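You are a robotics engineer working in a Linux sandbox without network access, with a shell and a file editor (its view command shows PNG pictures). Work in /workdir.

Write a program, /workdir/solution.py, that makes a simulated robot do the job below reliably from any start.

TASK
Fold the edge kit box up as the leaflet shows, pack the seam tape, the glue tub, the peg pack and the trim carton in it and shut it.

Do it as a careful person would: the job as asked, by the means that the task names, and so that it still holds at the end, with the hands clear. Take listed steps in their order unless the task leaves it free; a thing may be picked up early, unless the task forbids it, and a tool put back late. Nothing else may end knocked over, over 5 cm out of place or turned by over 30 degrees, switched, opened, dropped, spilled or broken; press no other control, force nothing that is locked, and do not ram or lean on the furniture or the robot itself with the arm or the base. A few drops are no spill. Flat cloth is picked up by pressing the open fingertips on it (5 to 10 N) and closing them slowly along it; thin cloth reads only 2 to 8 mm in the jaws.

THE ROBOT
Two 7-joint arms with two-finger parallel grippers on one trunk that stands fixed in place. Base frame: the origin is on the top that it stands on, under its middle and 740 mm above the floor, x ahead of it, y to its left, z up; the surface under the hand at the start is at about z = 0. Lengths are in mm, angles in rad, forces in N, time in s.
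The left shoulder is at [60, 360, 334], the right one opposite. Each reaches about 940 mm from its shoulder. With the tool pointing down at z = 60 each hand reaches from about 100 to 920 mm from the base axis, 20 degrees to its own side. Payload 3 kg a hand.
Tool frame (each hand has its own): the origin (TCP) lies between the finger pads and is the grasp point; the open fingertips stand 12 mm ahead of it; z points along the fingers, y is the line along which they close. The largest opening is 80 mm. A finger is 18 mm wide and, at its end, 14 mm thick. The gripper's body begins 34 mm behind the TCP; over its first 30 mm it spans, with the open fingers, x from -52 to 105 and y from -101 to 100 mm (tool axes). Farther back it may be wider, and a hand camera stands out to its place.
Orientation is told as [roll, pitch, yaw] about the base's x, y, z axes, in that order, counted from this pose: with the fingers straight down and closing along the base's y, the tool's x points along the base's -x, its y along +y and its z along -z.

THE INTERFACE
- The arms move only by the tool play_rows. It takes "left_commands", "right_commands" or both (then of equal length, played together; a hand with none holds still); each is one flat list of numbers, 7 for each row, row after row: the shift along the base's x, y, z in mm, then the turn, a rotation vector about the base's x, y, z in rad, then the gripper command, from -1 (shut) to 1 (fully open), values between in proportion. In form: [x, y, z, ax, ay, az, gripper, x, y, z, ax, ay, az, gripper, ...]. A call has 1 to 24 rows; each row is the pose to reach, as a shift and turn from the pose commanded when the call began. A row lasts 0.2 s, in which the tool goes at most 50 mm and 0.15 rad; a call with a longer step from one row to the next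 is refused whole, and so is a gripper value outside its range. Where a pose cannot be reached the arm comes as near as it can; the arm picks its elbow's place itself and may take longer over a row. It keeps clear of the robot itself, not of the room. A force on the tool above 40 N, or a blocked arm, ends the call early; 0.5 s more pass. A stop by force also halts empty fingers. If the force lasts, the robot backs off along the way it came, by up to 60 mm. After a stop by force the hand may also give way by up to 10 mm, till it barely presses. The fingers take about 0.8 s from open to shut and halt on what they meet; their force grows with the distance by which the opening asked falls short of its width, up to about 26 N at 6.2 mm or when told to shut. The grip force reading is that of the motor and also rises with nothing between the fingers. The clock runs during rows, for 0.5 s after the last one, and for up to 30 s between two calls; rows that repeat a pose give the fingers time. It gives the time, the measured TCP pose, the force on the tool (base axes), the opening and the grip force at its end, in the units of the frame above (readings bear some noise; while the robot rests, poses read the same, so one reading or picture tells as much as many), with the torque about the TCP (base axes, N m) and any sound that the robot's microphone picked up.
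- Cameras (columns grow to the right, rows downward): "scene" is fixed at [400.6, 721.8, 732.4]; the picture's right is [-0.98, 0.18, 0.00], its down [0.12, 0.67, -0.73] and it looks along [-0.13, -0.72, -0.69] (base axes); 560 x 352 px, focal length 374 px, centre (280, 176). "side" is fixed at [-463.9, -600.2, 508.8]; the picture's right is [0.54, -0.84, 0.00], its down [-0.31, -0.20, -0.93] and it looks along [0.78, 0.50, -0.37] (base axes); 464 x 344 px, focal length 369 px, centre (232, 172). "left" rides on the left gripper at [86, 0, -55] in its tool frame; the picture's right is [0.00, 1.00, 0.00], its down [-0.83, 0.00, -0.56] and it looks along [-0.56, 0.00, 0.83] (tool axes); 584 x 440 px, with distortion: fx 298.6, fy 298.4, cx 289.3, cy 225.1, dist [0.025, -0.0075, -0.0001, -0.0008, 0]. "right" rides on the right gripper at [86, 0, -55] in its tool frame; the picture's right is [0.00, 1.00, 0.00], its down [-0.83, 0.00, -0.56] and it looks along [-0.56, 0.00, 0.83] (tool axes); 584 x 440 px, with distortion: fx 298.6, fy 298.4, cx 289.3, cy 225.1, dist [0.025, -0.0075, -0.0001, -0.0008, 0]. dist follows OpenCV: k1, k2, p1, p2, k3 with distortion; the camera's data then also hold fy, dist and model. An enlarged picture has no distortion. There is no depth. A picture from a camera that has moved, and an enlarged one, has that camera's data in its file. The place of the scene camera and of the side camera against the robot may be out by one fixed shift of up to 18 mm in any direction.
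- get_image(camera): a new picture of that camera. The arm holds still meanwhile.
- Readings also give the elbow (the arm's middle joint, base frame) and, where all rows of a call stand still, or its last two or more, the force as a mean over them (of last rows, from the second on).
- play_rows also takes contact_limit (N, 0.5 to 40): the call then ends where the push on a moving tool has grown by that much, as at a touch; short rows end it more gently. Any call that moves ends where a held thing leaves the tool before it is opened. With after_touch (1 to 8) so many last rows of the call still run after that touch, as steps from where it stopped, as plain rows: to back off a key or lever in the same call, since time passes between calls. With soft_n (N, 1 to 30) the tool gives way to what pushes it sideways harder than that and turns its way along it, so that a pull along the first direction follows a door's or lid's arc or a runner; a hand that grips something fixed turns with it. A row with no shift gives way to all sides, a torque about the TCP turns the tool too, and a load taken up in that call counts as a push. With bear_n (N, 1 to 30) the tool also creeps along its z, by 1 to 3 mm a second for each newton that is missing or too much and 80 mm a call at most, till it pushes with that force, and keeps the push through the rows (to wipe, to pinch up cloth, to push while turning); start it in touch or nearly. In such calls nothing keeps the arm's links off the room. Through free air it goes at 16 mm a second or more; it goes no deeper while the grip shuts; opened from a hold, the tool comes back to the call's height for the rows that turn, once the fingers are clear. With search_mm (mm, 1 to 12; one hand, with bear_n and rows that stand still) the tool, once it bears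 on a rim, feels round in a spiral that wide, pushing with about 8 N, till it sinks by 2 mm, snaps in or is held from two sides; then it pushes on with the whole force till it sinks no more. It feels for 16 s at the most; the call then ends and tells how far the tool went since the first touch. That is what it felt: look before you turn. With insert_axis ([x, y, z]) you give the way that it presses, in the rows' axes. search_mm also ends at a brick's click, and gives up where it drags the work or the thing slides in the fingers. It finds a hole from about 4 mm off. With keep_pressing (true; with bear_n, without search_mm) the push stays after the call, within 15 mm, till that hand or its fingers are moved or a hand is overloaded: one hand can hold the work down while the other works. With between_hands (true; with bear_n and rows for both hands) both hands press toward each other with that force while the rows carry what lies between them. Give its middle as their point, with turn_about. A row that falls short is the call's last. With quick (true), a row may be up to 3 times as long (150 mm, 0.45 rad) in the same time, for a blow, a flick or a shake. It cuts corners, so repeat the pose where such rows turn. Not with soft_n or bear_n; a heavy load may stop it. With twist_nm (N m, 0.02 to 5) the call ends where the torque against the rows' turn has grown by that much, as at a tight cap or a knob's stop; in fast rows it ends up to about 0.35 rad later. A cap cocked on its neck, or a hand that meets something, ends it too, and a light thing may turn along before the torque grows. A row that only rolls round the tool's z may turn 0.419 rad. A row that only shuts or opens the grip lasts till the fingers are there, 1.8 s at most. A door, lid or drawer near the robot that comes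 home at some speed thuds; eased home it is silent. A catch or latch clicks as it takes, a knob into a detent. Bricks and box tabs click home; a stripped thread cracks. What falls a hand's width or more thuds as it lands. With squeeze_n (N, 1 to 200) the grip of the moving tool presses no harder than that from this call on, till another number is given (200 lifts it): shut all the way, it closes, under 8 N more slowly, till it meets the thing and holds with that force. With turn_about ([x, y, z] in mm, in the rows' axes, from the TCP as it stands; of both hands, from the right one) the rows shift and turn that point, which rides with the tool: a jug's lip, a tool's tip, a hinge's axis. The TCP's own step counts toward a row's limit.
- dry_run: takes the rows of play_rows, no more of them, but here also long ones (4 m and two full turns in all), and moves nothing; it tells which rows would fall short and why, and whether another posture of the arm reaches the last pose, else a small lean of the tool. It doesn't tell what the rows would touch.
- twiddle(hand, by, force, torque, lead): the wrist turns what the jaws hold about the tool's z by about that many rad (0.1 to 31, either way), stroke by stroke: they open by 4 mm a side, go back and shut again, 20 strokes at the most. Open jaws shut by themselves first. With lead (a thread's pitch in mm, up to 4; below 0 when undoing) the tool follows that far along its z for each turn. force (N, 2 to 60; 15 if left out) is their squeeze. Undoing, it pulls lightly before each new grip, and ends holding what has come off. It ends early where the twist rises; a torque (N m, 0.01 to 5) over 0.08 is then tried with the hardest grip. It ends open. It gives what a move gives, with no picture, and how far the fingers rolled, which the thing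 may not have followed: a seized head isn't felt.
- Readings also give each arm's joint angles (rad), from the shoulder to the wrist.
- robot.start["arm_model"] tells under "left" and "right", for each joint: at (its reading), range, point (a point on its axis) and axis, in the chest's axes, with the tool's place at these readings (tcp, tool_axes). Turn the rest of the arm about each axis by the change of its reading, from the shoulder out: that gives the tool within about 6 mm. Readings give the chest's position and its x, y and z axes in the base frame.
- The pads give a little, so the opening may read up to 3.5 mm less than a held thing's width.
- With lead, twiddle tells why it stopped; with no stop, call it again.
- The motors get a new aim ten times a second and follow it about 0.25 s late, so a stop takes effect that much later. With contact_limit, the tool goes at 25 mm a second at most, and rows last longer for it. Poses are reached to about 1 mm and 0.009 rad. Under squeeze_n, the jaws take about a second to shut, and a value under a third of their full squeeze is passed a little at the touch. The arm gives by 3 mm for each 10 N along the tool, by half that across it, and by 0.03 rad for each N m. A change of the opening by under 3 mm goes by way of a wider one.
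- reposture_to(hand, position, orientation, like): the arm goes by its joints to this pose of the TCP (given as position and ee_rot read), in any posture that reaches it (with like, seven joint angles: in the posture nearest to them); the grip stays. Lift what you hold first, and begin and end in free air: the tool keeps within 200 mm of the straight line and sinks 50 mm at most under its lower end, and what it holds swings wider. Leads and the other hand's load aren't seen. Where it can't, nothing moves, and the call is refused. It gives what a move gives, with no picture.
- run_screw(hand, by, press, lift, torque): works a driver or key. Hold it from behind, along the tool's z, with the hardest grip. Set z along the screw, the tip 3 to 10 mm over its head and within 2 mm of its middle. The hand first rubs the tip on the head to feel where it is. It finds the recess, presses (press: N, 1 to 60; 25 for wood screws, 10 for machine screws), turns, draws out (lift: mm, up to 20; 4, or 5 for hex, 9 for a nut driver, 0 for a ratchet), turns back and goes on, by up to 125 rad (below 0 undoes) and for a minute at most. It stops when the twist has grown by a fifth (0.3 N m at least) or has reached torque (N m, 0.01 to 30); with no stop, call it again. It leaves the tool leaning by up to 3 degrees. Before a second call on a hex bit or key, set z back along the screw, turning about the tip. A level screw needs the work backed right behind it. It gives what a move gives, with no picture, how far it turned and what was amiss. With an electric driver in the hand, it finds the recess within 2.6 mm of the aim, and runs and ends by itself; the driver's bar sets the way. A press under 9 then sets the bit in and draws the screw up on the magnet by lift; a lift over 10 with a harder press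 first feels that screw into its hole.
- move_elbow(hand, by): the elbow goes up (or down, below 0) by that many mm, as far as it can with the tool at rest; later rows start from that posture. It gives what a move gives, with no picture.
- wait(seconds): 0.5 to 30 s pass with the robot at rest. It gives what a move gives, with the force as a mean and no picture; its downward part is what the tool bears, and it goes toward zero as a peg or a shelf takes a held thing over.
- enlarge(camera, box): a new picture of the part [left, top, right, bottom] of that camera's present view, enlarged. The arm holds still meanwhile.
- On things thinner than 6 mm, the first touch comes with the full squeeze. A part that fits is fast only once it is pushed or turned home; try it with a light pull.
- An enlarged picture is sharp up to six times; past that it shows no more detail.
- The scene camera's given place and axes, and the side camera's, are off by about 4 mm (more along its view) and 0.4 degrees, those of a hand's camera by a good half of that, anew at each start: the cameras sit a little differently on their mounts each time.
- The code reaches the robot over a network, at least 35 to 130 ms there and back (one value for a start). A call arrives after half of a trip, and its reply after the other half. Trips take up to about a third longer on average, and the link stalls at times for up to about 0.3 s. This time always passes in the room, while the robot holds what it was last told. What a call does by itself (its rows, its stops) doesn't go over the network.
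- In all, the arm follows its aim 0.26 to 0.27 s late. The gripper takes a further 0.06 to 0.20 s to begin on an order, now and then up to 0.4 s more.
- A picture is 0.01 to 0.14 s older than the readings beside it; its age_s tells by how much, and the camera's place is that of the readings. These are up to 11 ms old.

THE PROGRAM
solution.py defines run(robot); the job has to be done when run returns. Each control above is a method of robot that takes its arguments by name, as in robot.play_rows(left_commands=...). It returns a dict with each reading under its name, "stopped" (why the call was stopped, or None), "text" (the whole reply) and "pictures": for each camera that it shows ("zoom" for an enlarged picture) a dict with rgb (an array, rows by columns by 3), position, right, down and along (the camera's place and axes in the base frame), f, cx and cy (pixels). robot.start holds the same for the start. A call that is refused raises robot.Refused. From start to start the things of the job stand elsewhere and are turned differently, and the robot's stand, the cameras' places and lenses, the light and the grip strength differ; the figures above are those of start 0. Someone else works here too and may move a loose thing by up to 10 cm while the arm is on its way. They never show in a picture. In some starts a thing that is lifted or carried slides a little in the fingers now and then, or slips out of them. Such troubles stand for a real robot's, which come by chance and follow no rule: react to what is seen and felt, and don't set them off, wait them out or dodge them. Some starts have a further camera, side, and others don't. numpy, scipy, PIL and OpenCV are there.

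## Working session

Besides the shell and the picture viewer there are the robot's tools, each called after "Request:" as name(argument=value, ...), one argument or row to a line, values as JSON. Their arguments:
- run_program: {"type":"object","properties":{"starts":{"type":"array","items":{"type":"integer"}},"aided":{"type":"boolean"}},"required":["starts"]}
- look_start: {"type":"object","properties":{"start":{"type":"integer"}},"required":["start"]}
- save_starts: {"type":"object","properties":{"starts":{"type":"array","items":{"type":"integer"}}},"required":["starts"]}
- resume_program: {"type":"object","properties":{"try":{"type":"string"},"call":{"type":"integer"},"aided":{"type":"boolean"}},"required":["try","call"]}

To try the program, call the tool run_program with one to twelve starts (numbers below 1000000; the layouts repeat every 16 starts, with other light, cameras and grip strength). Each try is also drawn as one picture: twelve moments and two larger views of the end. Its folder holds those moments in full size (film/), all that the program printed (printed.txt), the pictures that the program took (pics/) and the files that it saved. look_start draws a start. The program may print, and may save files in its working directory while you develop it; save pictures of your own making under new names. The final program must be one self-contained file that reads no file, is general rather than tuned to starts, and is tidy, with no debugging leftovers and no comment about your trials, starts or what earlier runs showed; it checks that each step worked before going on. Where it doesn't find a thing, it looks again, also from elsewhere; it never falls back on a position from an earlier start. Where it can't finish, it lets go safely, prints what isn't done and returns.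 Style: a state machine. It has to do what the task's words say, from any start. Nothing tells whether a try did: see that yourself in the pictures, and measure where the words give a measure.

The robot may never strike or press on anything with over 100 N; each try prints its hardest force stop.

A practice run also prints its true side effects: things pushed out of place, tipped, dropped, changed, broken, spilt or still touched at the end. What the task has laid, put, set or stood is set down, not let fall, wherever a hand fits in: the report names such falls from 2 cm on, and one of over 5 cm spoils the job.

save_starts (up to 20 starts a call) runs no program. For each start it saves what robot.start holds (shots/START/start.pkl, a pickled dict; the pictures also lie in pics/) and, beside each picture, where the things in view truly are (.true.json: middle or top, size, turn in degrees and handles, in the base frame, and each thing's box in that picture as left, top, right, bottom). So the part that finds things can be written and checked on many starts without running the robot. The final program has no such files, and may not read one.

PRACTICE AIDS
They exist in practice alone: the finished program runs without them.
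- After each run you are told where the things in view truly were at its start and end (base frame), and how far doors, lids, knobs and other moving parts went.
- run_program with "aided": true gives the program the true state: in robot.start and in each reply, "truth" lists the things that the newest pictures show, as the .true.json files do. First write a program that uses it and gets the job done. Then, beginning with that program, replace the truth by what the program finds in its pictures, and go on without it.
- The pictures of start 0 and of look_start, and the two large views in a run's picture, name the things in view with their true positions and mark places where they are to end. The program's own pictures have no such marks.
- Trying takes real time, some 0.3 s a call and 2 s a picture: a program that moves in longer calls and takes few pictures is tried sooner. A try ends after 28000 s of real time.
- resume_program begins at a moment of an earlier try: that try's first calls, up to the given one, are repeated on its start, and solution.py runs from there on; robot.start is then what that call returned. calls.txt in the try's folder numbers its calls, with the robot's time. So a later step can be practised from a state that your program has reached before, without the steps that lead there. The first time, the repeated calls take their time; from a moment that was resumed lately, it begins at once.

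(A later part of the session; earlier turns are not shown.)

```bash
cd /workdir; cat src/10_geometry* src/30_motion*
```

```text
"""Fold the edge kit box, pack four things in it and shut it.

Lengths are in mm and angles in degrees. The box frame has its origin on the table under the middle of the
box's floor, with y toward the lid and z up.
"""
import math
import re
from collections import namedtuple
from functools import partial

import cv2
import numpy as np
from scipy.spatial.transform import Rotation


class Trouble(Exception):
    """A step did not work."""


class OutOfReach(Trouble):
    """An arm did not get to a pose."""


# ---------------------------------------------------------------- geometry

HANDS = ('left', 'right')
SIDE = {'left': -1, 'right': 1}
OTHER = {'left': 'right', 'right': 'left'}
TOOL_DOWN = np.diag([-1.0, 1.0, -1.0])
DOWN = np.array([0.0, 0.0, -1.0])
TIP = 12.0            # the fingertips stand this far ahead of the TCP
FINGER_HALF = 8.5     # half the width of a fingertip
FINGER_THICK = 12.3
FAR_EDGE = (-FINGER_HALF, 0.0, TIP)   # the fingertips' edge that faces away from the camera
CAMERA = np.array([86.0, 0.0, -55.0])
CAMERA_TILT = 34.0
HAND_POINTS = np.array([(x, y, z) for x in (-20, 20) for y in range(-102, 103, 34) for z in (-34, -100)]
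                       + [(x, y, z) for x in (-52, 75, 105) for y in (-18, 18) for z in (-43, -80)]
                       + [(x, y, z) for x in (-38, 38) for y in (-38, 38) for z in (-120, -170, -220)], float)

Pose = namedtuple('Pose', 'p R opening', defaults=[None])


def cos(angle):
    return math.cos(math.radians(angle))


def sin(angle):
    return math.sin(math.radians(angle))


def heading(angle):
    return np.array([cos(angle), sin(angle)])


def wrap(angle, middle=0.0, period=360.0):
    return (angle - middle + period / 2) % period - period / 2 + middle


def turn(axis, angle):
    return cv2.Rodrigues(np.asarray(axis, float) * math.radians(angle))[0]


def turn_z(angle):
    return turn((0, 0, 1), angle)


def rotvec(R):
    return Rotation.from_matrix(R).as_rotvec()


def yaw_of(R):
    return math.degrees(math.atan2(-R[1, 0], -R[0, 0]))


def moved(pose, shift, opening=None):
    return Pose(pose.p + shift, pose.R, pose.opening if opening is None else opening)


def raised(pose, height, opening=None):
    return moved(pose, -height * DOWN, opening)


def backed_off(pose, distance):
    return moved(pose, -distance * pose.R[:, 2])


class Frame:
    """A place and a heading on the table."""

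    def __init__(self, x=0.0, y=0.0, yaw=0.0):
        self.o, self.yaw, self.Q = np.array([x, y, 0.0]), yaw, turn_z(yaw)

    def point(self, p):
        return np.asarray(p, float) @ self.Q.T + self.o

    def local(self, p):
        return (np.asarray(p, float) - self.o) @ self.Q

    def child(self, x, y, yaw=0.0):
        return Frame(*self.point((x, y, 0))[:2], self.yaw + yaw)

    def tool(self, yaw, lean=0.0, toward=0.0):
        """Fingers down, turned by yaw, with the wrist leaning toward the given heading."""
        return self.Q @ turn((-sin(toward), cos(toward), 0), lean) @ turn_z(yaw) @ TOOL_DOWN

    def put(self, p, R, opening=None, at=(0.0, 0.0, TIP)):
        """The pose that brings the tool's point `at` to p."""
        return Pose(self.point(p) - R @ np.asarray(at, float), R, opening)


BASE = Frame()


def rectangle(x0, x1, y0, y1):
    return [(x0, y0), (x1, y0), (x1, y1), (x0, y1)]


def circle(radius):
    return [radius * heading(angle) for angle in range(0, 360, 10)]


def box_panels():
    """name: (parent, a point of the hinge, the outward direction, the outline in the flat blank)"""
    wing = [(81.5, 136.5), (96, 142.5), (107, 153.5), (116.5, 169), (122.9, 183), (122.9, 260.5), (81.5, 277)]
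    panels = {
        'floor': (None, None, None, rectangle(-86.5, 86.5, -81.5, 81.5)),
        'front wall': ('floor', (0, -81.5), (0, -1), rectangle(-86.5, 86.5, -130.5, -81.5)),
        'wall top': ('front wall', (0, -130.5), (0, -1), rectangle(-84, 84, -137.4, -130.5)),
        'inner wall': ('wall top', (0, -137.4), (0, -1), [(-81, -184.3), (81, -184.3), (83.7, -137.4), (-83.7, -137.4)]),
        'back wall': ('floor', (0, 81.5), (0, 1), rectangle(-86.5, 86.5, 81.5, 130.5)),
        'lid': ('back wall', (0, 130.5), (0, 1), rectangle(-81.5, 81.5, 130.5, 283.4)),
        'flap': ('lid', (0, 283.4), (0, 1), [(-77, 283.4), (77, 283.4), (65.3, 323.8), (-65.3, 323.8)]),
    }
    for side, s in (('left', -1), ('right', 1)):
        panels[side + ' tab'] = ('inner wall', (0, -184.3), (0, -1), rectangle(30 * s, 63 * s, -187.2, -184.3))
        panels[side + ' side'] = ('floor', (86.5 * s, 0), (s, 0), rectangle(86.5 * s, 135.5 * s, -78.5, 78.5))
        panels[side + ' wing'] = ('lid', (81.5 * s, 0), (s, 0), [(s * x, y) for x, y in wing])
        for end, t, tip in (('front', -1, 138), ('back', 1, 134.5)):
            ear = [(89.5, 78.5), (133.6, 78.5), (133.6, tip - 20), (123.6, tip), (89.5, tip)]
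            panels[f'{side} {end} ear'] = (side + ' side', (0, 78.5 * t), (0, t), [(s * x, t * y) for x, y in ear])
    return panels


PANELS = box_panels()
CARD = 3.0


def panel_frames(folds):
    """Each panel's turn and shift in the box frame, for the given fold angles."""
    frames = {}
    for name, (parent, hinge, out, _) in PANELS.items():
        if parent is None:
            frames[name] = (np.eye(3), np.zeros(3))
        else:
            pivot, Q = np.array([*hinge, CARD / 2]), turn((out[1], -out[0], 0), folds.get(name, 0.0))
            R, t = frames[parent]
            frames[name] = (R @ Q, t + R @ (pivot - Q @ pivot))
    return frames


def plates(box, folds):
    """The corners of every panel, on both its faces, in the base frame."""
    return [box.point(np.array([(x, y, z) for z in (0, CARD) for x, y in PANELS[name][3]]) @ R.T + t)
            for name, (R, t) in panel_frames(folds).items()]


def rim_samples(spacing=7.0):
    """Points along every panel's rim: the panel's number, the point and the rim's direction."""
    rows = []
    for k, (_, _, _, outline) in enumerate(PANELS.values()):
        corners = np.array(outline, float)
        for a, b in zip(corners, np.roll(corners, -1, axis=0)):
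            length = np.linalg.norm(b - a)
            n = int(length / spacing)
            rows += [(k, *(a + (b - a) * (i + 1) / (n + 1)), z, *(b - a) / length, 0)
                     for i in range(n) for z in (0, CARD)]
    rows = np.array(rows)
    return rows[:, 0].astype(int), rows[:, 1:4], rows[:, 4:]


RIM_PANEL, RIM_POINT, RIM_WAY = rim_samples()


def rims(box, folds):
    """The rim samples and their directions in the base frame."""
    R, t = (np.array(part)[RIM_PANEL] for part in zip(*panel_frames(folds).values()))
    return box.point(np.einsum('nij,nj->ni', R, RIM_POINT) + t), np.einsum('nij,nj->ni', R, RIM_WAY) @ box.Q.T


class Item(namedtuple('Item', 'name length width height hole colour berth slide')):
    """A thing to pack. It is set down at its berth in the box frame and then slid along x."""

    @property
    def round(self):
        return self.length == self.width

    def outline(self):
        if self.round:
            return circle(self.width / 2)
        return rectangle(-self.length / 2, self.length / 2, -self.width / 2, self.width / 2)


ITEMS = (Item('seam tape', 54, 54, 19, 32, (3, 14, 0.25), (15, 44), 35),
         Item('glue tub', 50, 50, 23, 0, (315, 30, 0.15), (-24, 46), 0),
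         Item('peg pack', 80, 40, 22, 0, (174, 14, 0.2), (3, -24), -56),
         Item('trim carton', 70, 45, 20, 0, (43, 10, 0.56), (18, -25), 0))
LEAFLET = rectangle(-96, 96, -210, 210)


def footprint(item, place):
    return place.point([(x, y, 0) for x, y in item.outline()])


# ---------------------------------------------------------------- motion

SHOULDER = {'left': np.array([60.0, 360.0]), 'right': np.array([60.0, -360.0])}
HOME = {'left': Pose(np.array([310.0, 170.0, 260.0]), BASE.tool(-90), 80),
        'right': Pose(np.array([310.0, -170.0, 260.0]), BASE.tool(90), 80)}
ASIDE = {'left': Pose(np.array([400.0, 430.0, 330.0]), BASE.tool(-60), 80),
         'right': Pose(np.array([370.0, -560.0, 330.0]), BASE.tool(30), 80)}
SHOULDER_HEIGHT = 334
NEAREST_WRIST = 290   # the wrist gets no nearer than this to its own shoulder
ROWS_PER_CALL = 24
FULL_SQUEEZE = 200


def wrist_yaw(hand, pose):
    """The tool's yaw, counted within the range that the wrist can turn through at that place."""
    x, y = pose.p[:2] - SHOULDER[hand]
    return wrap(yaw_of(pose.R), math.degrees(math.atan2(y, x)) + (45 if hand == 'right' else -45))


def wrist_place(hand, pose):
    return backed_off(pose, 215).p - (*SHOULDER[hand], SHOULDER_HEIGHT)


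def shoulder_room(hand, *poses):
    """By how much the wrist, in the worst of the poses, is farther from its shoulder than it has to be."""
    return min(np.linalg.norm(wrist_place(hand, pose)) for pose in poses) - NEAREST_WRIST


def kept_off(hand, pose, room):
    """The pose, moved straight away from the shoulder if the wrist has less room than that."""
    x, y, z = wrist_place(hand, pose)
    lack = math.sqrt(max(0.0, (NEAREST_WRIST + room) ** 2 - z * z)) / math.hypot(x, y) - 1
    return moved(pose, max(0.0, lack) * np.array([x, y, 0.0]))


def route(hand, start, goal):
    """The way from one pose to another that leads round the shoulder and turns the wrist round its free side."""
    def features(pose):
        yaw = wrist_yaw(hand, pose)
        return [*pose.p, *rotvec(pose.R @ BASE.tool(yaw).T), yaw, min(15.0, shoulder_room(hand, pose))]

    way = [kept_off(hand, Pose(f[:3], Rotation.from_rotvec(f[3:6]).as_matrix() @ BASE.tool(f[6])), f[7])
           for f in np.linspace(features(start), features(goal), 7)[1:-1]]
    return [raised(pose, 0, goal.opening) for pose in way] + [goal]


def same(a, b):
    return np.linalg.norm(a.p - b.p) < 3 and np.linalg.norm(a.R - b.R) < 0.03 and b.opening in (None, a.opening)


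class Arms:
    """Plays paths of poses and keeps track of the pose that each hand was last told to take."""

    def __init__(self, robot):
        self.robot, self.reply = robot, robot.start
        self.aim = {hand: self.pose(hand) for hand in HANDS}

    def call(self, control, **arguments):
        try:
            return getattr(self.robot, control)(**arguments)
        except self.robot.Refused as refusal:
            raise Trouble(f'{control} was refused: {refusal}') from None

    def pose(self, hand):
        R = Rotation.from_euler('xyz', self.reply[hand + '_ee_rot']).as_matrix() @ TOOL_DOWN
        return Pose(np.array(self.reply[hand + '_position'], float), R, self.width(hand))

    def tip(self, hand):
        pose = self.pose(hand)
        return pose.p + TIP * pose.R[:, 2]

    def width(self, hand):
        return self.reply[hand + '_grip_width']

    def force(self, hand):
        return np.array(self.reply.get(hand + '_mean force', self.reply[hand + '_force']), float)

    def sync(self, hand):
        self.aim[hand] = self.pose(hand)._replace(opening=self.aim[hand].opening)

    def keys(self, hand, path):
        """The present aim and the path, with the opening filled in where a pose leaves it as it is."""
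        keys = [self.aim[hand]]
        for pose in path:
            keys.append(pose if pose.opening is not None else pose._replace(opening=keys[-1].opening))
        return keys

    def rows(self, hand, path, step, spin):
        """Poses along the path, at most `step` mm and `spin` degrees apart, and closer at both ends."""
        keys = self.keys(hand, path)
        legs = [(b.p - a.p, rotvec(b.R @ a.R.T)) for a, b in zip(keys, keys[1:])]
        spans = [max(np.linalg.norm(shift) / step, math.degrees(np.linalg.norm(twist)) / spin) for shift, twist in legs]
        spans = [span if span > 1e-6 else 1.0 for span in spans]
        ends, slowest = np.cumsum(spans), min(1.0, 5 / step)
        rows, done, pace = [], 0.0, 0.0
        while done < ends[-1] - 1e-6:
            pace = min(1.0, pace + max(slowest, 0.34), max(slowest, 0.4 * (ends[-1] - done)))
            done = min(ends[-1], done + pace)
            k = int(np.searchsorted(ends, done - 1e-9))
            part = 1 - (ends[k] - done) / spans[k]
            R = Rotation.from_rotvec(part * legs[k][1]).as_matrix() @ keys[k].R
            rows.append(Pose(keys[k].p + part * legs[k][0], R, keys[k + 1].opening))
        return rows

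    def commands(self, hand, rows):
        aim = self.aim[hand]
        return [float(value) for row in rows
                for value in (*(row.p - aim.p), *rotvec(row.R @ aim.R.T), np.clip(row.opening / 40 - 1, -1, 1))]

    def play(self, paths, step=35.0, spin=7.5, **options):
        """Follow a path with one hand or both. Tells whether a touch ended the move; other stops are trouble."""
        paths = {hand: self.rows(hand, path, step, spin) for hand, path in paths.items()}
        length = max(map(len, paths.values()))
        for done in range(0, length, ROWS_PER_CALL):
            numbers = range(done, min(length, done + ROWS_PER_CALL))
            batch = {hand: [rows[min(k, len(rows) - 1)] for k in numbers] for hand, rows in paths.items()}
            self.reply = self.call('play_rows', **options,
                                   **{hand + '_commands': self.commands(hand, rows) for hand, rows in batch.items()})
            stop, short = self.reply['stopped'], 'out of reach' in self.reply['text']
            for hand, rows in batch.items():
                self.aim[hand] = rows[-1]
                astray = np.linalg.norm(self.pose(hand).p - rows[-1].p) > 2.5 > np.linalg.norm(self.force(hand))
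                if stop or short or astray or 'bear_n' in options:
                    self.sync(hand)
            if stop and 'as much as was asked' in stop:
                return True
            if stop and 'left the tool' not in stop:
                raise Trouble(stop)
            if short:
                raise OutOfReach('a pose is out of reach')
            if stop:
                row = re.search(r'row (\d+)', stop)
                done += int(row.group(1)) - 1 if row else len(numbers)
                rest = {hand: rows[done:] or rows[-1:] for hand, rows in paths.items()}
                return self.play(rest, step, spin, **options)
        return False

    def move(self, hand, *path, **options):
        return self.play({hand: path}, **options)

    def shift(self, hand, by, **options):
        return self.move(hand, moved(self.aim[hand], by), **options)

    def stay(self, hand, rows, opening=None, **options):
        self.move(hand, *[raised(self.aim[hand], 0, opening)] * rows, step=1, **options)

    def settle(self, hand, pose, step):
        """Go to a pose in free air and take out what the arm misses it by."""
        self.move(hand, pose, step=step)
        for _ in range(2):
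            if np.linalg.norm(self.pose(hand).p - pose.p) > 0.25:
                self.sync(hand)
                self.move(hand, pose, step=2)

    def bear(self, hand, force, rows, **options):
        self.stay(hand, rows, bear_n=force, insert_axis=DOWN.tolist(), **options)

    def wait(self, seconds):
        self.reply = self.call('wait', seconds=seconds)

    def reaches(self, hand, path):
        reply = self.call('dry_run', **{hand + '_commands': self.commands(hand, self.keys(hand, path)[1:])})
        return f'{hand} hand would fall short' not in reply

    def rise(self, height, hands=HANDS):
        """Up, till the TCP is at least that high."""
        paths = {}
        for hand in hands:
            self.sync(hand)
            lack = height - self.aim[hand].p[2]
            if lack > 1:
                paths[hand] = [kept_off(hand, raised(self.aim[hand], lack * k / 3), 0) for k in (1, 2, 3)]
        if paths:
            self.play(paths, step=20)

    def travel(self, **goals):
        paths = {hand: route(hand, self.aim[hand], goal) for hand, goal in goals.items() if not same(self.aim[hand], goal)}
        if paths:
            self.play(paths)

    def home(self, hands=HANDS):
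        """The hands high over the work, with the elbows in their plain posture."""
        try:
            self.rise(120, hands)
            self.travel(**{hand: HOME[hand] for hand in hands})
        except OutOfReach:
            print('An arm has to change its posture on the way home.')
        for hand in hands:
            joints = self.reply[hand + '_joint angles']
            if abs(joints[2]) > 0.05 or abs(joints[4]) > 0.08 or not same(self.aim[hand], HOME[hand]):
                x, y = HOME[hand].p[:2] - SHOULDER[hand]
                bearing = SIDE[hand] * math.atan2(y, x)
                self.reply = self.call('reposture_to', hand=hand, position=HOME[hand].p.tolist(),
                                       orientation=[0.0, 0.0, SIDE[hand] * math.pi / 2],
                                       like=[bearing, -0.3, 0.0, 2.6, 0.0, 0.8, bearing - math.pi / 2])
            self.sync(hand)
```

```bash
cd /workdir; cat src/40_bench* src/60_packing*
```

```text
# ---------------------------------------------------------------- what the cameras have shown

TRAY = {name: 90.0 for name in ('left side', 'right side', 'left front ear', 'right front ear',
                                'front wall', 'wall top', 'inner wall')}

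# The robot's mast and the feet of its arms, as upright cylinders: x, y, radius and height.
ROBOT_FEET = ([(0, 0, 55, 80), (30, 0, 42, 122), (-75, 0, 42, 122), (-15, 0, 30, 200), (-45, 0, 32, 300), (-70, 0, 32, 400)]
              + [(x, y, *size) for y in (-360, 360) for x, *size in ((60, 78, 100), (60, 66, 400), (-15, 92, 100))])


def camera_over(x, y, z):
    """The pose in which the hand's camera looks straight down from that place."""
    return BASE.put((x, y, z), BASE.tool(0, CAMERA_TILT, 0), 80, CAMERA)


class Bench:
    """Looks at the table and keeps what is known of the box, the items and their surroundings."""

    def __init__(self, arms):
        self.arms = arms
        self.seats = {hand: np.zeros(6) for hand in HANDS}
        self.box, self.folds, self.hoped, self.locked = None, {}, {}, set()
        self.places, self.bare, self.leaflet, self.wall = {}, None, None, None
        self.tours = 0

    def view(self, hand):
        return View(self.arms.call('get_image', camera=hand)['pictures'][hand], self.seats[hand])

    def views(self):
        return [self.view(hand) for hand in HANDS]

    def tour(self):
        """Pictures of the whole table, taken from other places each time."""
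        dx, dy = ((0, 0), (30, -110), (-20, 60))[self.tours % 3]
        self.tours += 1
        self.arms.rise(320)
        stations = ((BASE.put((400, 150 + dy, 318), TOOL_DOWN, 80), BASE.put((400, -280 + dy, 318), TOOL_DOWN, 80)),
                    (camera_over(260 + dx, 20 + dy, 450), camera_over(260 + dx, -330 + 2 * dy, 450)),
                    (camera_over(260 + dx, 310, 420), camera_over(260 + dx, -30, 420)))
        views = []
        for left, right in stations:
            self.arms.travel(left=left, right=right)
            views += self.views()
        self.arms.home()
        return views + self.views()

    def survey(self):
        """Find the flat blank, by which the cameras are set right, and all that stands round it."""
        views = self.tour()
        fit = fit_box(views, *align_box(views, search_box(views, {}), {})[1:], seats=list(self.seats.values()))
        if fit.matched < 500 or fit.share < 0.8:
            raise Trouble('the flat box is not found')
        self.box, self.bare = fit.box, bare_table(views, fit.box, {})
        self.leaflet = search_leaflet(self.bare)
        self.wall = TABLE.places()[self.bare.sum(1) > 40, 0, 0].max()
        self.find_items(views, ITEMS)
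        spots = TABLE.draw(*(footprint(item, place) for item, place in self.places.items()))
        self.bare |= TABLE.grow(spots, 25)

    def find_items(self, views, items):
        for item in items:
            score, place = search_item(views, item)
            if score < 0.6:
                raise Trouble(f'the {item.name} is not found')
            self.places[item] = place

    def find_box(self, views):
        """Find the box again, with its folds as they were or as the last step should have left them."""
        before = {**dict.fromkeys(self.hoped, 0.0), **self.folds}
        guesses = [{**before, **self.hoped}] + [before] * bool(self.hoped)
        free = [name for name in before if name not in self.locked and not name.endswith('ear')]
        for start in (lambda folds: self.box, lambda folds: search_box(views, folds)):
            _, box, folds = max((align_box(views, start(folds), folds, free) for folds in guesses), key=lambda a: a[0])
            fit = fit_box(views, box, folds, free)
            if fit.matched > 50 and fit.share > 0.7:
                self.box, self.folds, self.hoped = fit.box, fit.folds, {}
                return True
        return False

    def look(self):
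        """Take the hands out of the way and see where and how the box stands."""
        self.arms.home()
        if not (self.find_box(self.views()) or self.find_box(self.tour())):
            raise Trouble('the box is not found')

    def glance(self):
        """See where the box stands without moving the hands."""
        if not self.find_box(self.views()):
            raise Trouble('the box is not where it was')

    def angle(self, name):
        return self.folds.get(name, 0.0)

    def expect(self, name, low, high):
        if not low <= self.angle(name) <= high:
            raise Trouble(f'the {name} stands at {self.angle(name):.0f} degrees')

    def clearance(self, pose):
        """How far a hand in that pose keeps off the leaflet, the wall behind the table and the robot's feet."""
        points = pose.p + HAND_POINTS @ pose.R.T
        x, y, z = self.leaflet.local(points).T
        gaps = [np.maximum(np.abs(y) - 210, np.abs(x) - 96 * (1 - z / 265)) - 8, self.wall - points[:, 0] - 5]
        gaps += [np.maximum(np.linalg.norm(points[:, :2] - centre, axis=1) - radius, points[:, 2] - height)
                 for *centre, radius, height in ROBOT_FEET]
        return np.min(gaps)


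# ---------------------------------------------------------------- handling the items

WORK_AREA = ((40, 160), (100, -120), (183, -275), (360, -290), (392, -260), (445, -130), (440, 60), (390, 300))
PARKING = (350, -420, 0)
LANE = 365.0          # up to this x a hand may turn freely
GRIP_HEIGHT = 7.5     # of the fingertips over an item's foot
HOVER = 110           # from this far back the hand looks at an item
ITEM_SQUEEZE = 14
CARRY_HEIGHT = 32     # of an item's foot, which passes over the other items
OVER_THE_WALL = 62
ACROSS = BASE.tool(90)
LEANS = (14, 22, 30, 36, 42, 47, 52)
Held = namedtuple('Held', 'item size')


def in_lane(pose):
    return moved(pose, (min(0.0, LANE - pose.p[0]), 0, 0))


def descent(grip):
    """The pose from which the hand feels its way down to the grip."""
    return backed_off(raised(grip, 12), 16 / -grip.R[2, 2])


def in_work_area(item, place, margin):
    area = np.float32(WORK_AREA)
    return max(cv2.pointPolygonTest(area, (x, y), True) for x, y, _ in footprint(item, place)) > -margin


def span(item, place, R):
    """The item's size along the line on which the fingers close."""
    return item.length if abs(R[:, 1] @ place.Q[:, 0]) > 0.7 else item.width


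def item_grip(item, place, R, foot=0.0):
    """The pose in which the open fingers stand round the item. A hand that leans far has to grip higher."""
    height = GRIP_HEIGHT + 4 + np.interp(math.degrees(math.acos(min(1.0, -R[2, 2]))), (40, 52), (0, 4))
    return place.put((0, 0, foot + height), R, min(80, span(item, place, R) + 16), (0, 0, TIP - 4))


class Packer:
    """The steps in which the right hand moves the items: out of the way at first, and into the box later."""

    def __init__(self, arms, bench):
        self.arms, self.bench, self.held, self.packed = arms, bench, None, []

    # -- planning

    def others(self, item):
        return TABLE.draw(*(footprint(other, place) for other, place in self.bench.places.items() if other != item))

    def fixtures(self):
        """The mask of the box and of all that is not seen to be bare table, with a margin for what overhangs."""
        return TABLE.grow(TABLE.draw(*plates(self.bench.box, self.bench.folds)) | 1 - cv2.medianBlur(self.bench.bare, 5), 20)

    def open_spots(self, item, taken):
        """The places, off the mask `taken`, with room round them for the item and the fingers."""
        room = np.ones(((item.width + 56) // 8 * 2 + 1, (item.length + 20) // 8 * 2 + 1), np.uint8)
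        spots = TABLE.places()[cv2.dilate(taken | self.fixtures(), room) == 0]
        distance = np.linalg.norm(spots[:, :2] - SHOULDER['right'], axis=1)
        return spots[(distance > NEAREST_WRIST + 20) & (distance < 700) & (spots[:, 0] > 250)]

    def room(self, grip, space):
        """By how much the hand keeps off everything. `space` holds the distances from the low things on the table."""
        tips = [(0, side * (grip.opening / 2 + 6), TIP) for side in (-1, 1)]
        points = grip.p + np.vstack([HAND_POINTS, tips]) @ grip.R.T
        return min(*map(self.bench.clearance, (grip, raised(grip, CARRY_HEIGHT), backed_off(grip, HOVER))),
                   *(TABLE.at(space, point) - 9 for point in points if point[2] < 30))

    def grips(self, item, place, leans=(0,)):
        """The grips that could take the item from that place, the best first. The wrist leans away from the camera."""
        space, options = TABLE.distances(self.others(item)), []
        lengthwise = item.length < 75 and leans[0] > 0
        for yaw in place.yaw + np.arange(0, 360, 15 if item.round else 90 if lengthwise else 180):
            for lean in leans:
                grip = item_grip(item, place, BASE.tool(yaw, lean, yaw))
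                x, y, _ = wrist_place('right', grip)
                reach = shoulder_room('right', grip, raised(grip, CARRY_HEIGHT), backed_off(grip, HOVER)) + lean / 2
                if abs(wrap(yaw - math.degrees(math.atan2(y, x)) - 45)) < 150 and reach > 0:
                    gap = min(reach, self.room(grip, space))
                    effort = lean + span(item, place, grip.R) + 0.04 * abs(wrap(yaw - 90))
                    options += [(effort - 2 * min(gap, 10), grip)] * int(gap > 0)
        return [grip for _, grip in sorted(options, key=lambda option: option[0])]

    def parking_spot(self, item):
        spots = self.open_spots(item, TABLE.draw(WORK_AREA) | self.others(item))
        space = TABLE.distances(self.others(item))
        for x, y, _ in spots[np.argsort(np.linalg.norm(spots - PARKING, axis=1))]:
            place = Frame(x, y, 90)
            if not in_work_area(item, place, 24) and self.room(item_grip(item, place, ACROSS), space) > 8:
                return place
        raise Trouble(f'there is no room for the {item.name}')

    def handy_spot(self, item, R):
        """The nearest spot at which the hand, turned as R, can put the item, and the upright hand can take it."""
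        origin, others = self.bench.places[item], self.others(item)
        spots, space = self.open_spots(item, TABLE.grow(others, 25)), TABLE.distances(others | 1 - self.bench.bare)
        for x, y, _ in spots[np.argsort(np.linalg.norm(spots - origin.o, axis=1))][:3000:2]:
            place = Frame(x, y, origin.yaw)
            if self.room(item_grip(item, place, R), space) > 10 and self.grips(item, place):
                return place
        return None

    def is_parked(self, item):
        place = self.bench.places[item]
        return not in_work_area(item, place, 14) and bool(self.grips(item, place))

    def approach(self, grip):
        """The way to where the hand looks at the item before it takes it."""
        hover = backed_off(grip, HOVER)
        gate = raised(moved(hover, (np.clip(hover.p[0], 240, LANE) - hover.p[0], 0, 0)), 60)
        return route('right', self.arms.aim['right'], kept_off('right', gate, 15)) + [hover]

    def can_follow(self, grip, *path):
        """Whether the hand can go to the grip, lift the item and carry it along the path."""
        path = self.approach(grip) + [descent(grip), grip, raised(grip, CARRY_HEIGHT), *path]
        return min(map(self.bench.clearance, self.arms.rows('right', path, 40, 15))) > 0 and self.arms.reaches('right', path)

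    # -- taking and setting down

    def spot(self, item, foot=0.0):
        """Find the item in the hand's picture, about where it is thought to be. Tells whether it lay there."""
        known = self.bench.places[item]
        score, place = fit_item(self.bench.view('right'), item, known, foot)
        if score < (0.5 if foot else 0.85):
            raise Trouble(f'the {item.name} is not where it was')
        place = Frame(*place.o[:2], known.yaw + (0 if item.round else wrap(place.yaw - known.yaw, 0, 180)))
        self.bench.places[item] = place
        return np.linalg.norm(place.o - known.o) < 15 and abs(place.yaw - known.yaw) < 15

    def check_held(self):
        item, size = self.held
        if not size - 6 < self.arms.width('right') < size + 3:
            self.held = None
            raise Trouble(f'the {item.name} is not between the fingers')

    def take(self, item, grip):
        """Grip the item and lift it, unless it is found to lie elsewhere by now. Tells whether it is held."""
        arms, known = self.arms, self.bench.places[item]
        arms.move('right', *self.approach(grip))
        if not self.spot(item):
            self.withdraw()
            return False
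        place = self.bench.places[item]
        grip = item_grip(item, place, turn_z(place.yaw - known.yaw) @ grip.R)
        arms.move('right', descent(grip))
        if arms.move('right', grip, contact_limit=4, step=4) and arms.pose('right').p[2] > grip.p[2] + 3:
            raise Trouble(f'a finger came down on something beside the {item.name}')
        arms.stay('right', 2, 0, squeeze_n=ITEM_SQUEEZE)
        self.held = Held(item, span(item, place, grip.R))
        self.check_held()
        self.convey(raised(grip, CARRY_HEIGHT), step=10)
        return True

    def convey(self, *path, step=25):
        self.arms.move('right', *[raised(pose, 0, 0) for pose in path], step=step)
        self.check_held()

    def lower(self, grip):
        """Lower the held item till it bears on something. Tells whether that was about at the pose `grip`."""
        if not self.arms.move('right', raised(grip, 8, 0), contact_limit=3, step=5):
            self.arms.move('right', raised(grip, -6, 0), contact_limit=2, step=1.5)
        return self.arms.pose('right').p[2] - grip.p[2] < 14

    def release(self, play):
        self.arms.stay('right', 3, min(80, self.held.size + play))
        self.held = None

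    def withdraw(self):
        self.arms.move('right', kept_off('right', raised(in_lane(self.arms.aim['right']), 70), 10))

    def set_down(self, place, R, *path):
        """Carry the held item along the path and put it at that place. Tells whether the table was free there."""
        item = self.held.item
        grip = item_grip(item, place, R)
        self.convey(*path, raised(grip, CARRY_HEIGHT))
        if not self.lower(grip):
            self.convey(raised(grip, CARRY_HEIGHT), step=10)
            self.bench.bare &= 1 - TABLE.draw(footprint(item, place))
            return False
        self.release(16)
        self.bench.places[item] = place
        self.arms.move('right', raised(grip, 30), backed_off(grip, HOVER), step=20)
        self.spot(item)
        self.withdraw()
        return True

    def put_aside(self):
        """Set down whatever the hand still holds, where it is."""
        if self.held:
            self.arms.sync('right')
            self.arms.shift('right', (self.arms.tip('right')[2] - GRIP_HEIGHT + 3) * DOWN, contact_limit=2.5, step=3)
            self.release(8)

    # -- clearing the table

    def park(self):
        """Put the held item at a free spot outside the work area."""
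        while self.held:
            place = self.parking_spot(self.held.item)
            start = in_lane(self.arms.aim['right'])
            end = in_lane(raised(item_grip(self.held.item, place, ACROSS), CARRY_HEIGHT))
            self.set_down(place, ACROSS, start, *route('right', start, end))

    def fetch(self, item, grip, place):
        """Carry the item, without turning it, to a handier place."""
        if self.take(item, grip):
            R = self.arms.aim['right'].R
            while place and not self.set_down(Frame(*place.o[:2], self.bench.places[item].yaw), R):
                place = self.handy_spot(item, R)
            self.put_aside()
        self.arms.home(['right'])

    def get_at(self, items):
        """Take up one of the items or, if the upright hand can take none, fetch one with the hand leaning."""
        places = self.bench.places
        self.arms.travel(left=ASIDE['left'])
        for item in items:
            for grip in self.grips(item, places[item])[:8]:
                if self.can_follow(grip):
                    return self.take(item, grip)
        for item in sorted(items, key=lambda item: -places[item].o[0]):
            for grip in filter(self.can_follow, self.grips(item, places[item], LEANS)[:60]):
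                place = self.handy_spot(item, grip.R)
                if place and self.can_follow(grip, raised(item_grip(item, place, grip.R), CARRY_HEIGHT)):
                    return self.fetch(item, grip, place)
        raise Trouble('the hand does not get at the ' + ' or the '.join(item.name for item in items))

    def clear_table(self):
        for _ in range(4 * len(ITEMS)):
            in_the_way = [item for item in ITEMS if not self.is_parked(item)]
            if not in_the_way:
                return self.bench.look()
            self.get_at(in_the_way)
            self.park()
        raise Trouble('the table is not clear')

    # -- packing

    def slide(self, item, box):
        """Push the item along the floor with the shut fingers, which have no room to set it down by a wall."""
        def pusher(x, z):
            return box.put((x - math.copysign(item.width / 2 + FINGER_THICK, item.slide), item.berth[1], z), box.tool(90), 0)

        start = item.berth[0] - math.copysign(5, item.slide)
        self.arms.move('right', *[pusher(start, 42)] * 3, step=10)
        if self.arms.move('right', pusher(start, 11), contact_limit=3, step=5):
            raise Trouble(f'a finger came down on the {item.name}')
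        self.arms.move('right', pusher(item.berth[0] + item.slide, 11), contact_limit=4, step=4)
        self.arms.shift('right', -box.Q[:, 0] * math.copysign(3, item.slide), step=3)

    def check_packed(self, items):
        box = self.bench.box
        self.arms.rise(100, ['right'])
        self.arms.move('right', box.put((0, 0, 170), box.tool(90), 80))
        for item in items:
            self.spot(item, CARD)
            x, y, _ = box.local(footprint(item, self.bench.places[item])).T
            if np.abs(x).max() > 81 or y.min() < -70 or y.max() > 79:
                raise Trouble(f'the {item.name} is in the way of the lid')

    def pack(self, item):
        arms, box = self.arms, self.bench.box
        for _ in range(3):
            if not self.held:
                self.get_at([item])
        if not self.held:
            raise Trouble(f'the {item.name} does not come within reach')
        start = arms.aim['right']
        goal = item_grip(item, box.child(*item.berth, 90), box.tool(90), CARD)
        before = item_grip(item, box.child(60, -165, 90), box.tool(90), CARRY_HEIGHT)
        out = in_lane(moved(start, (0, min(0.0, before.p[1] - start.p[1]), 0)))
        self.convey(out, *route('right', out, before))
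        self.convey(raised(before, OVER_THE_WALL - CARRY_HEIGHT), raised(goal, OVER_THE_WALL - CARD), step=20)
        if not self.lower(goal):
            raise Trouble(f'the {item.name} came down on something')
        self.release(8)
        arms.move('right', raised(goal, 32, arms.aim['right'].opening), step=8)
        if item.slide:
            self.slide(item, box)
        self.bench.places[item] = box.child(item.berth[0] + item.slide, item.berth[1], 90)
        self.check_packed([item])
        self.packed.append(item)
        self.bench.look()
```

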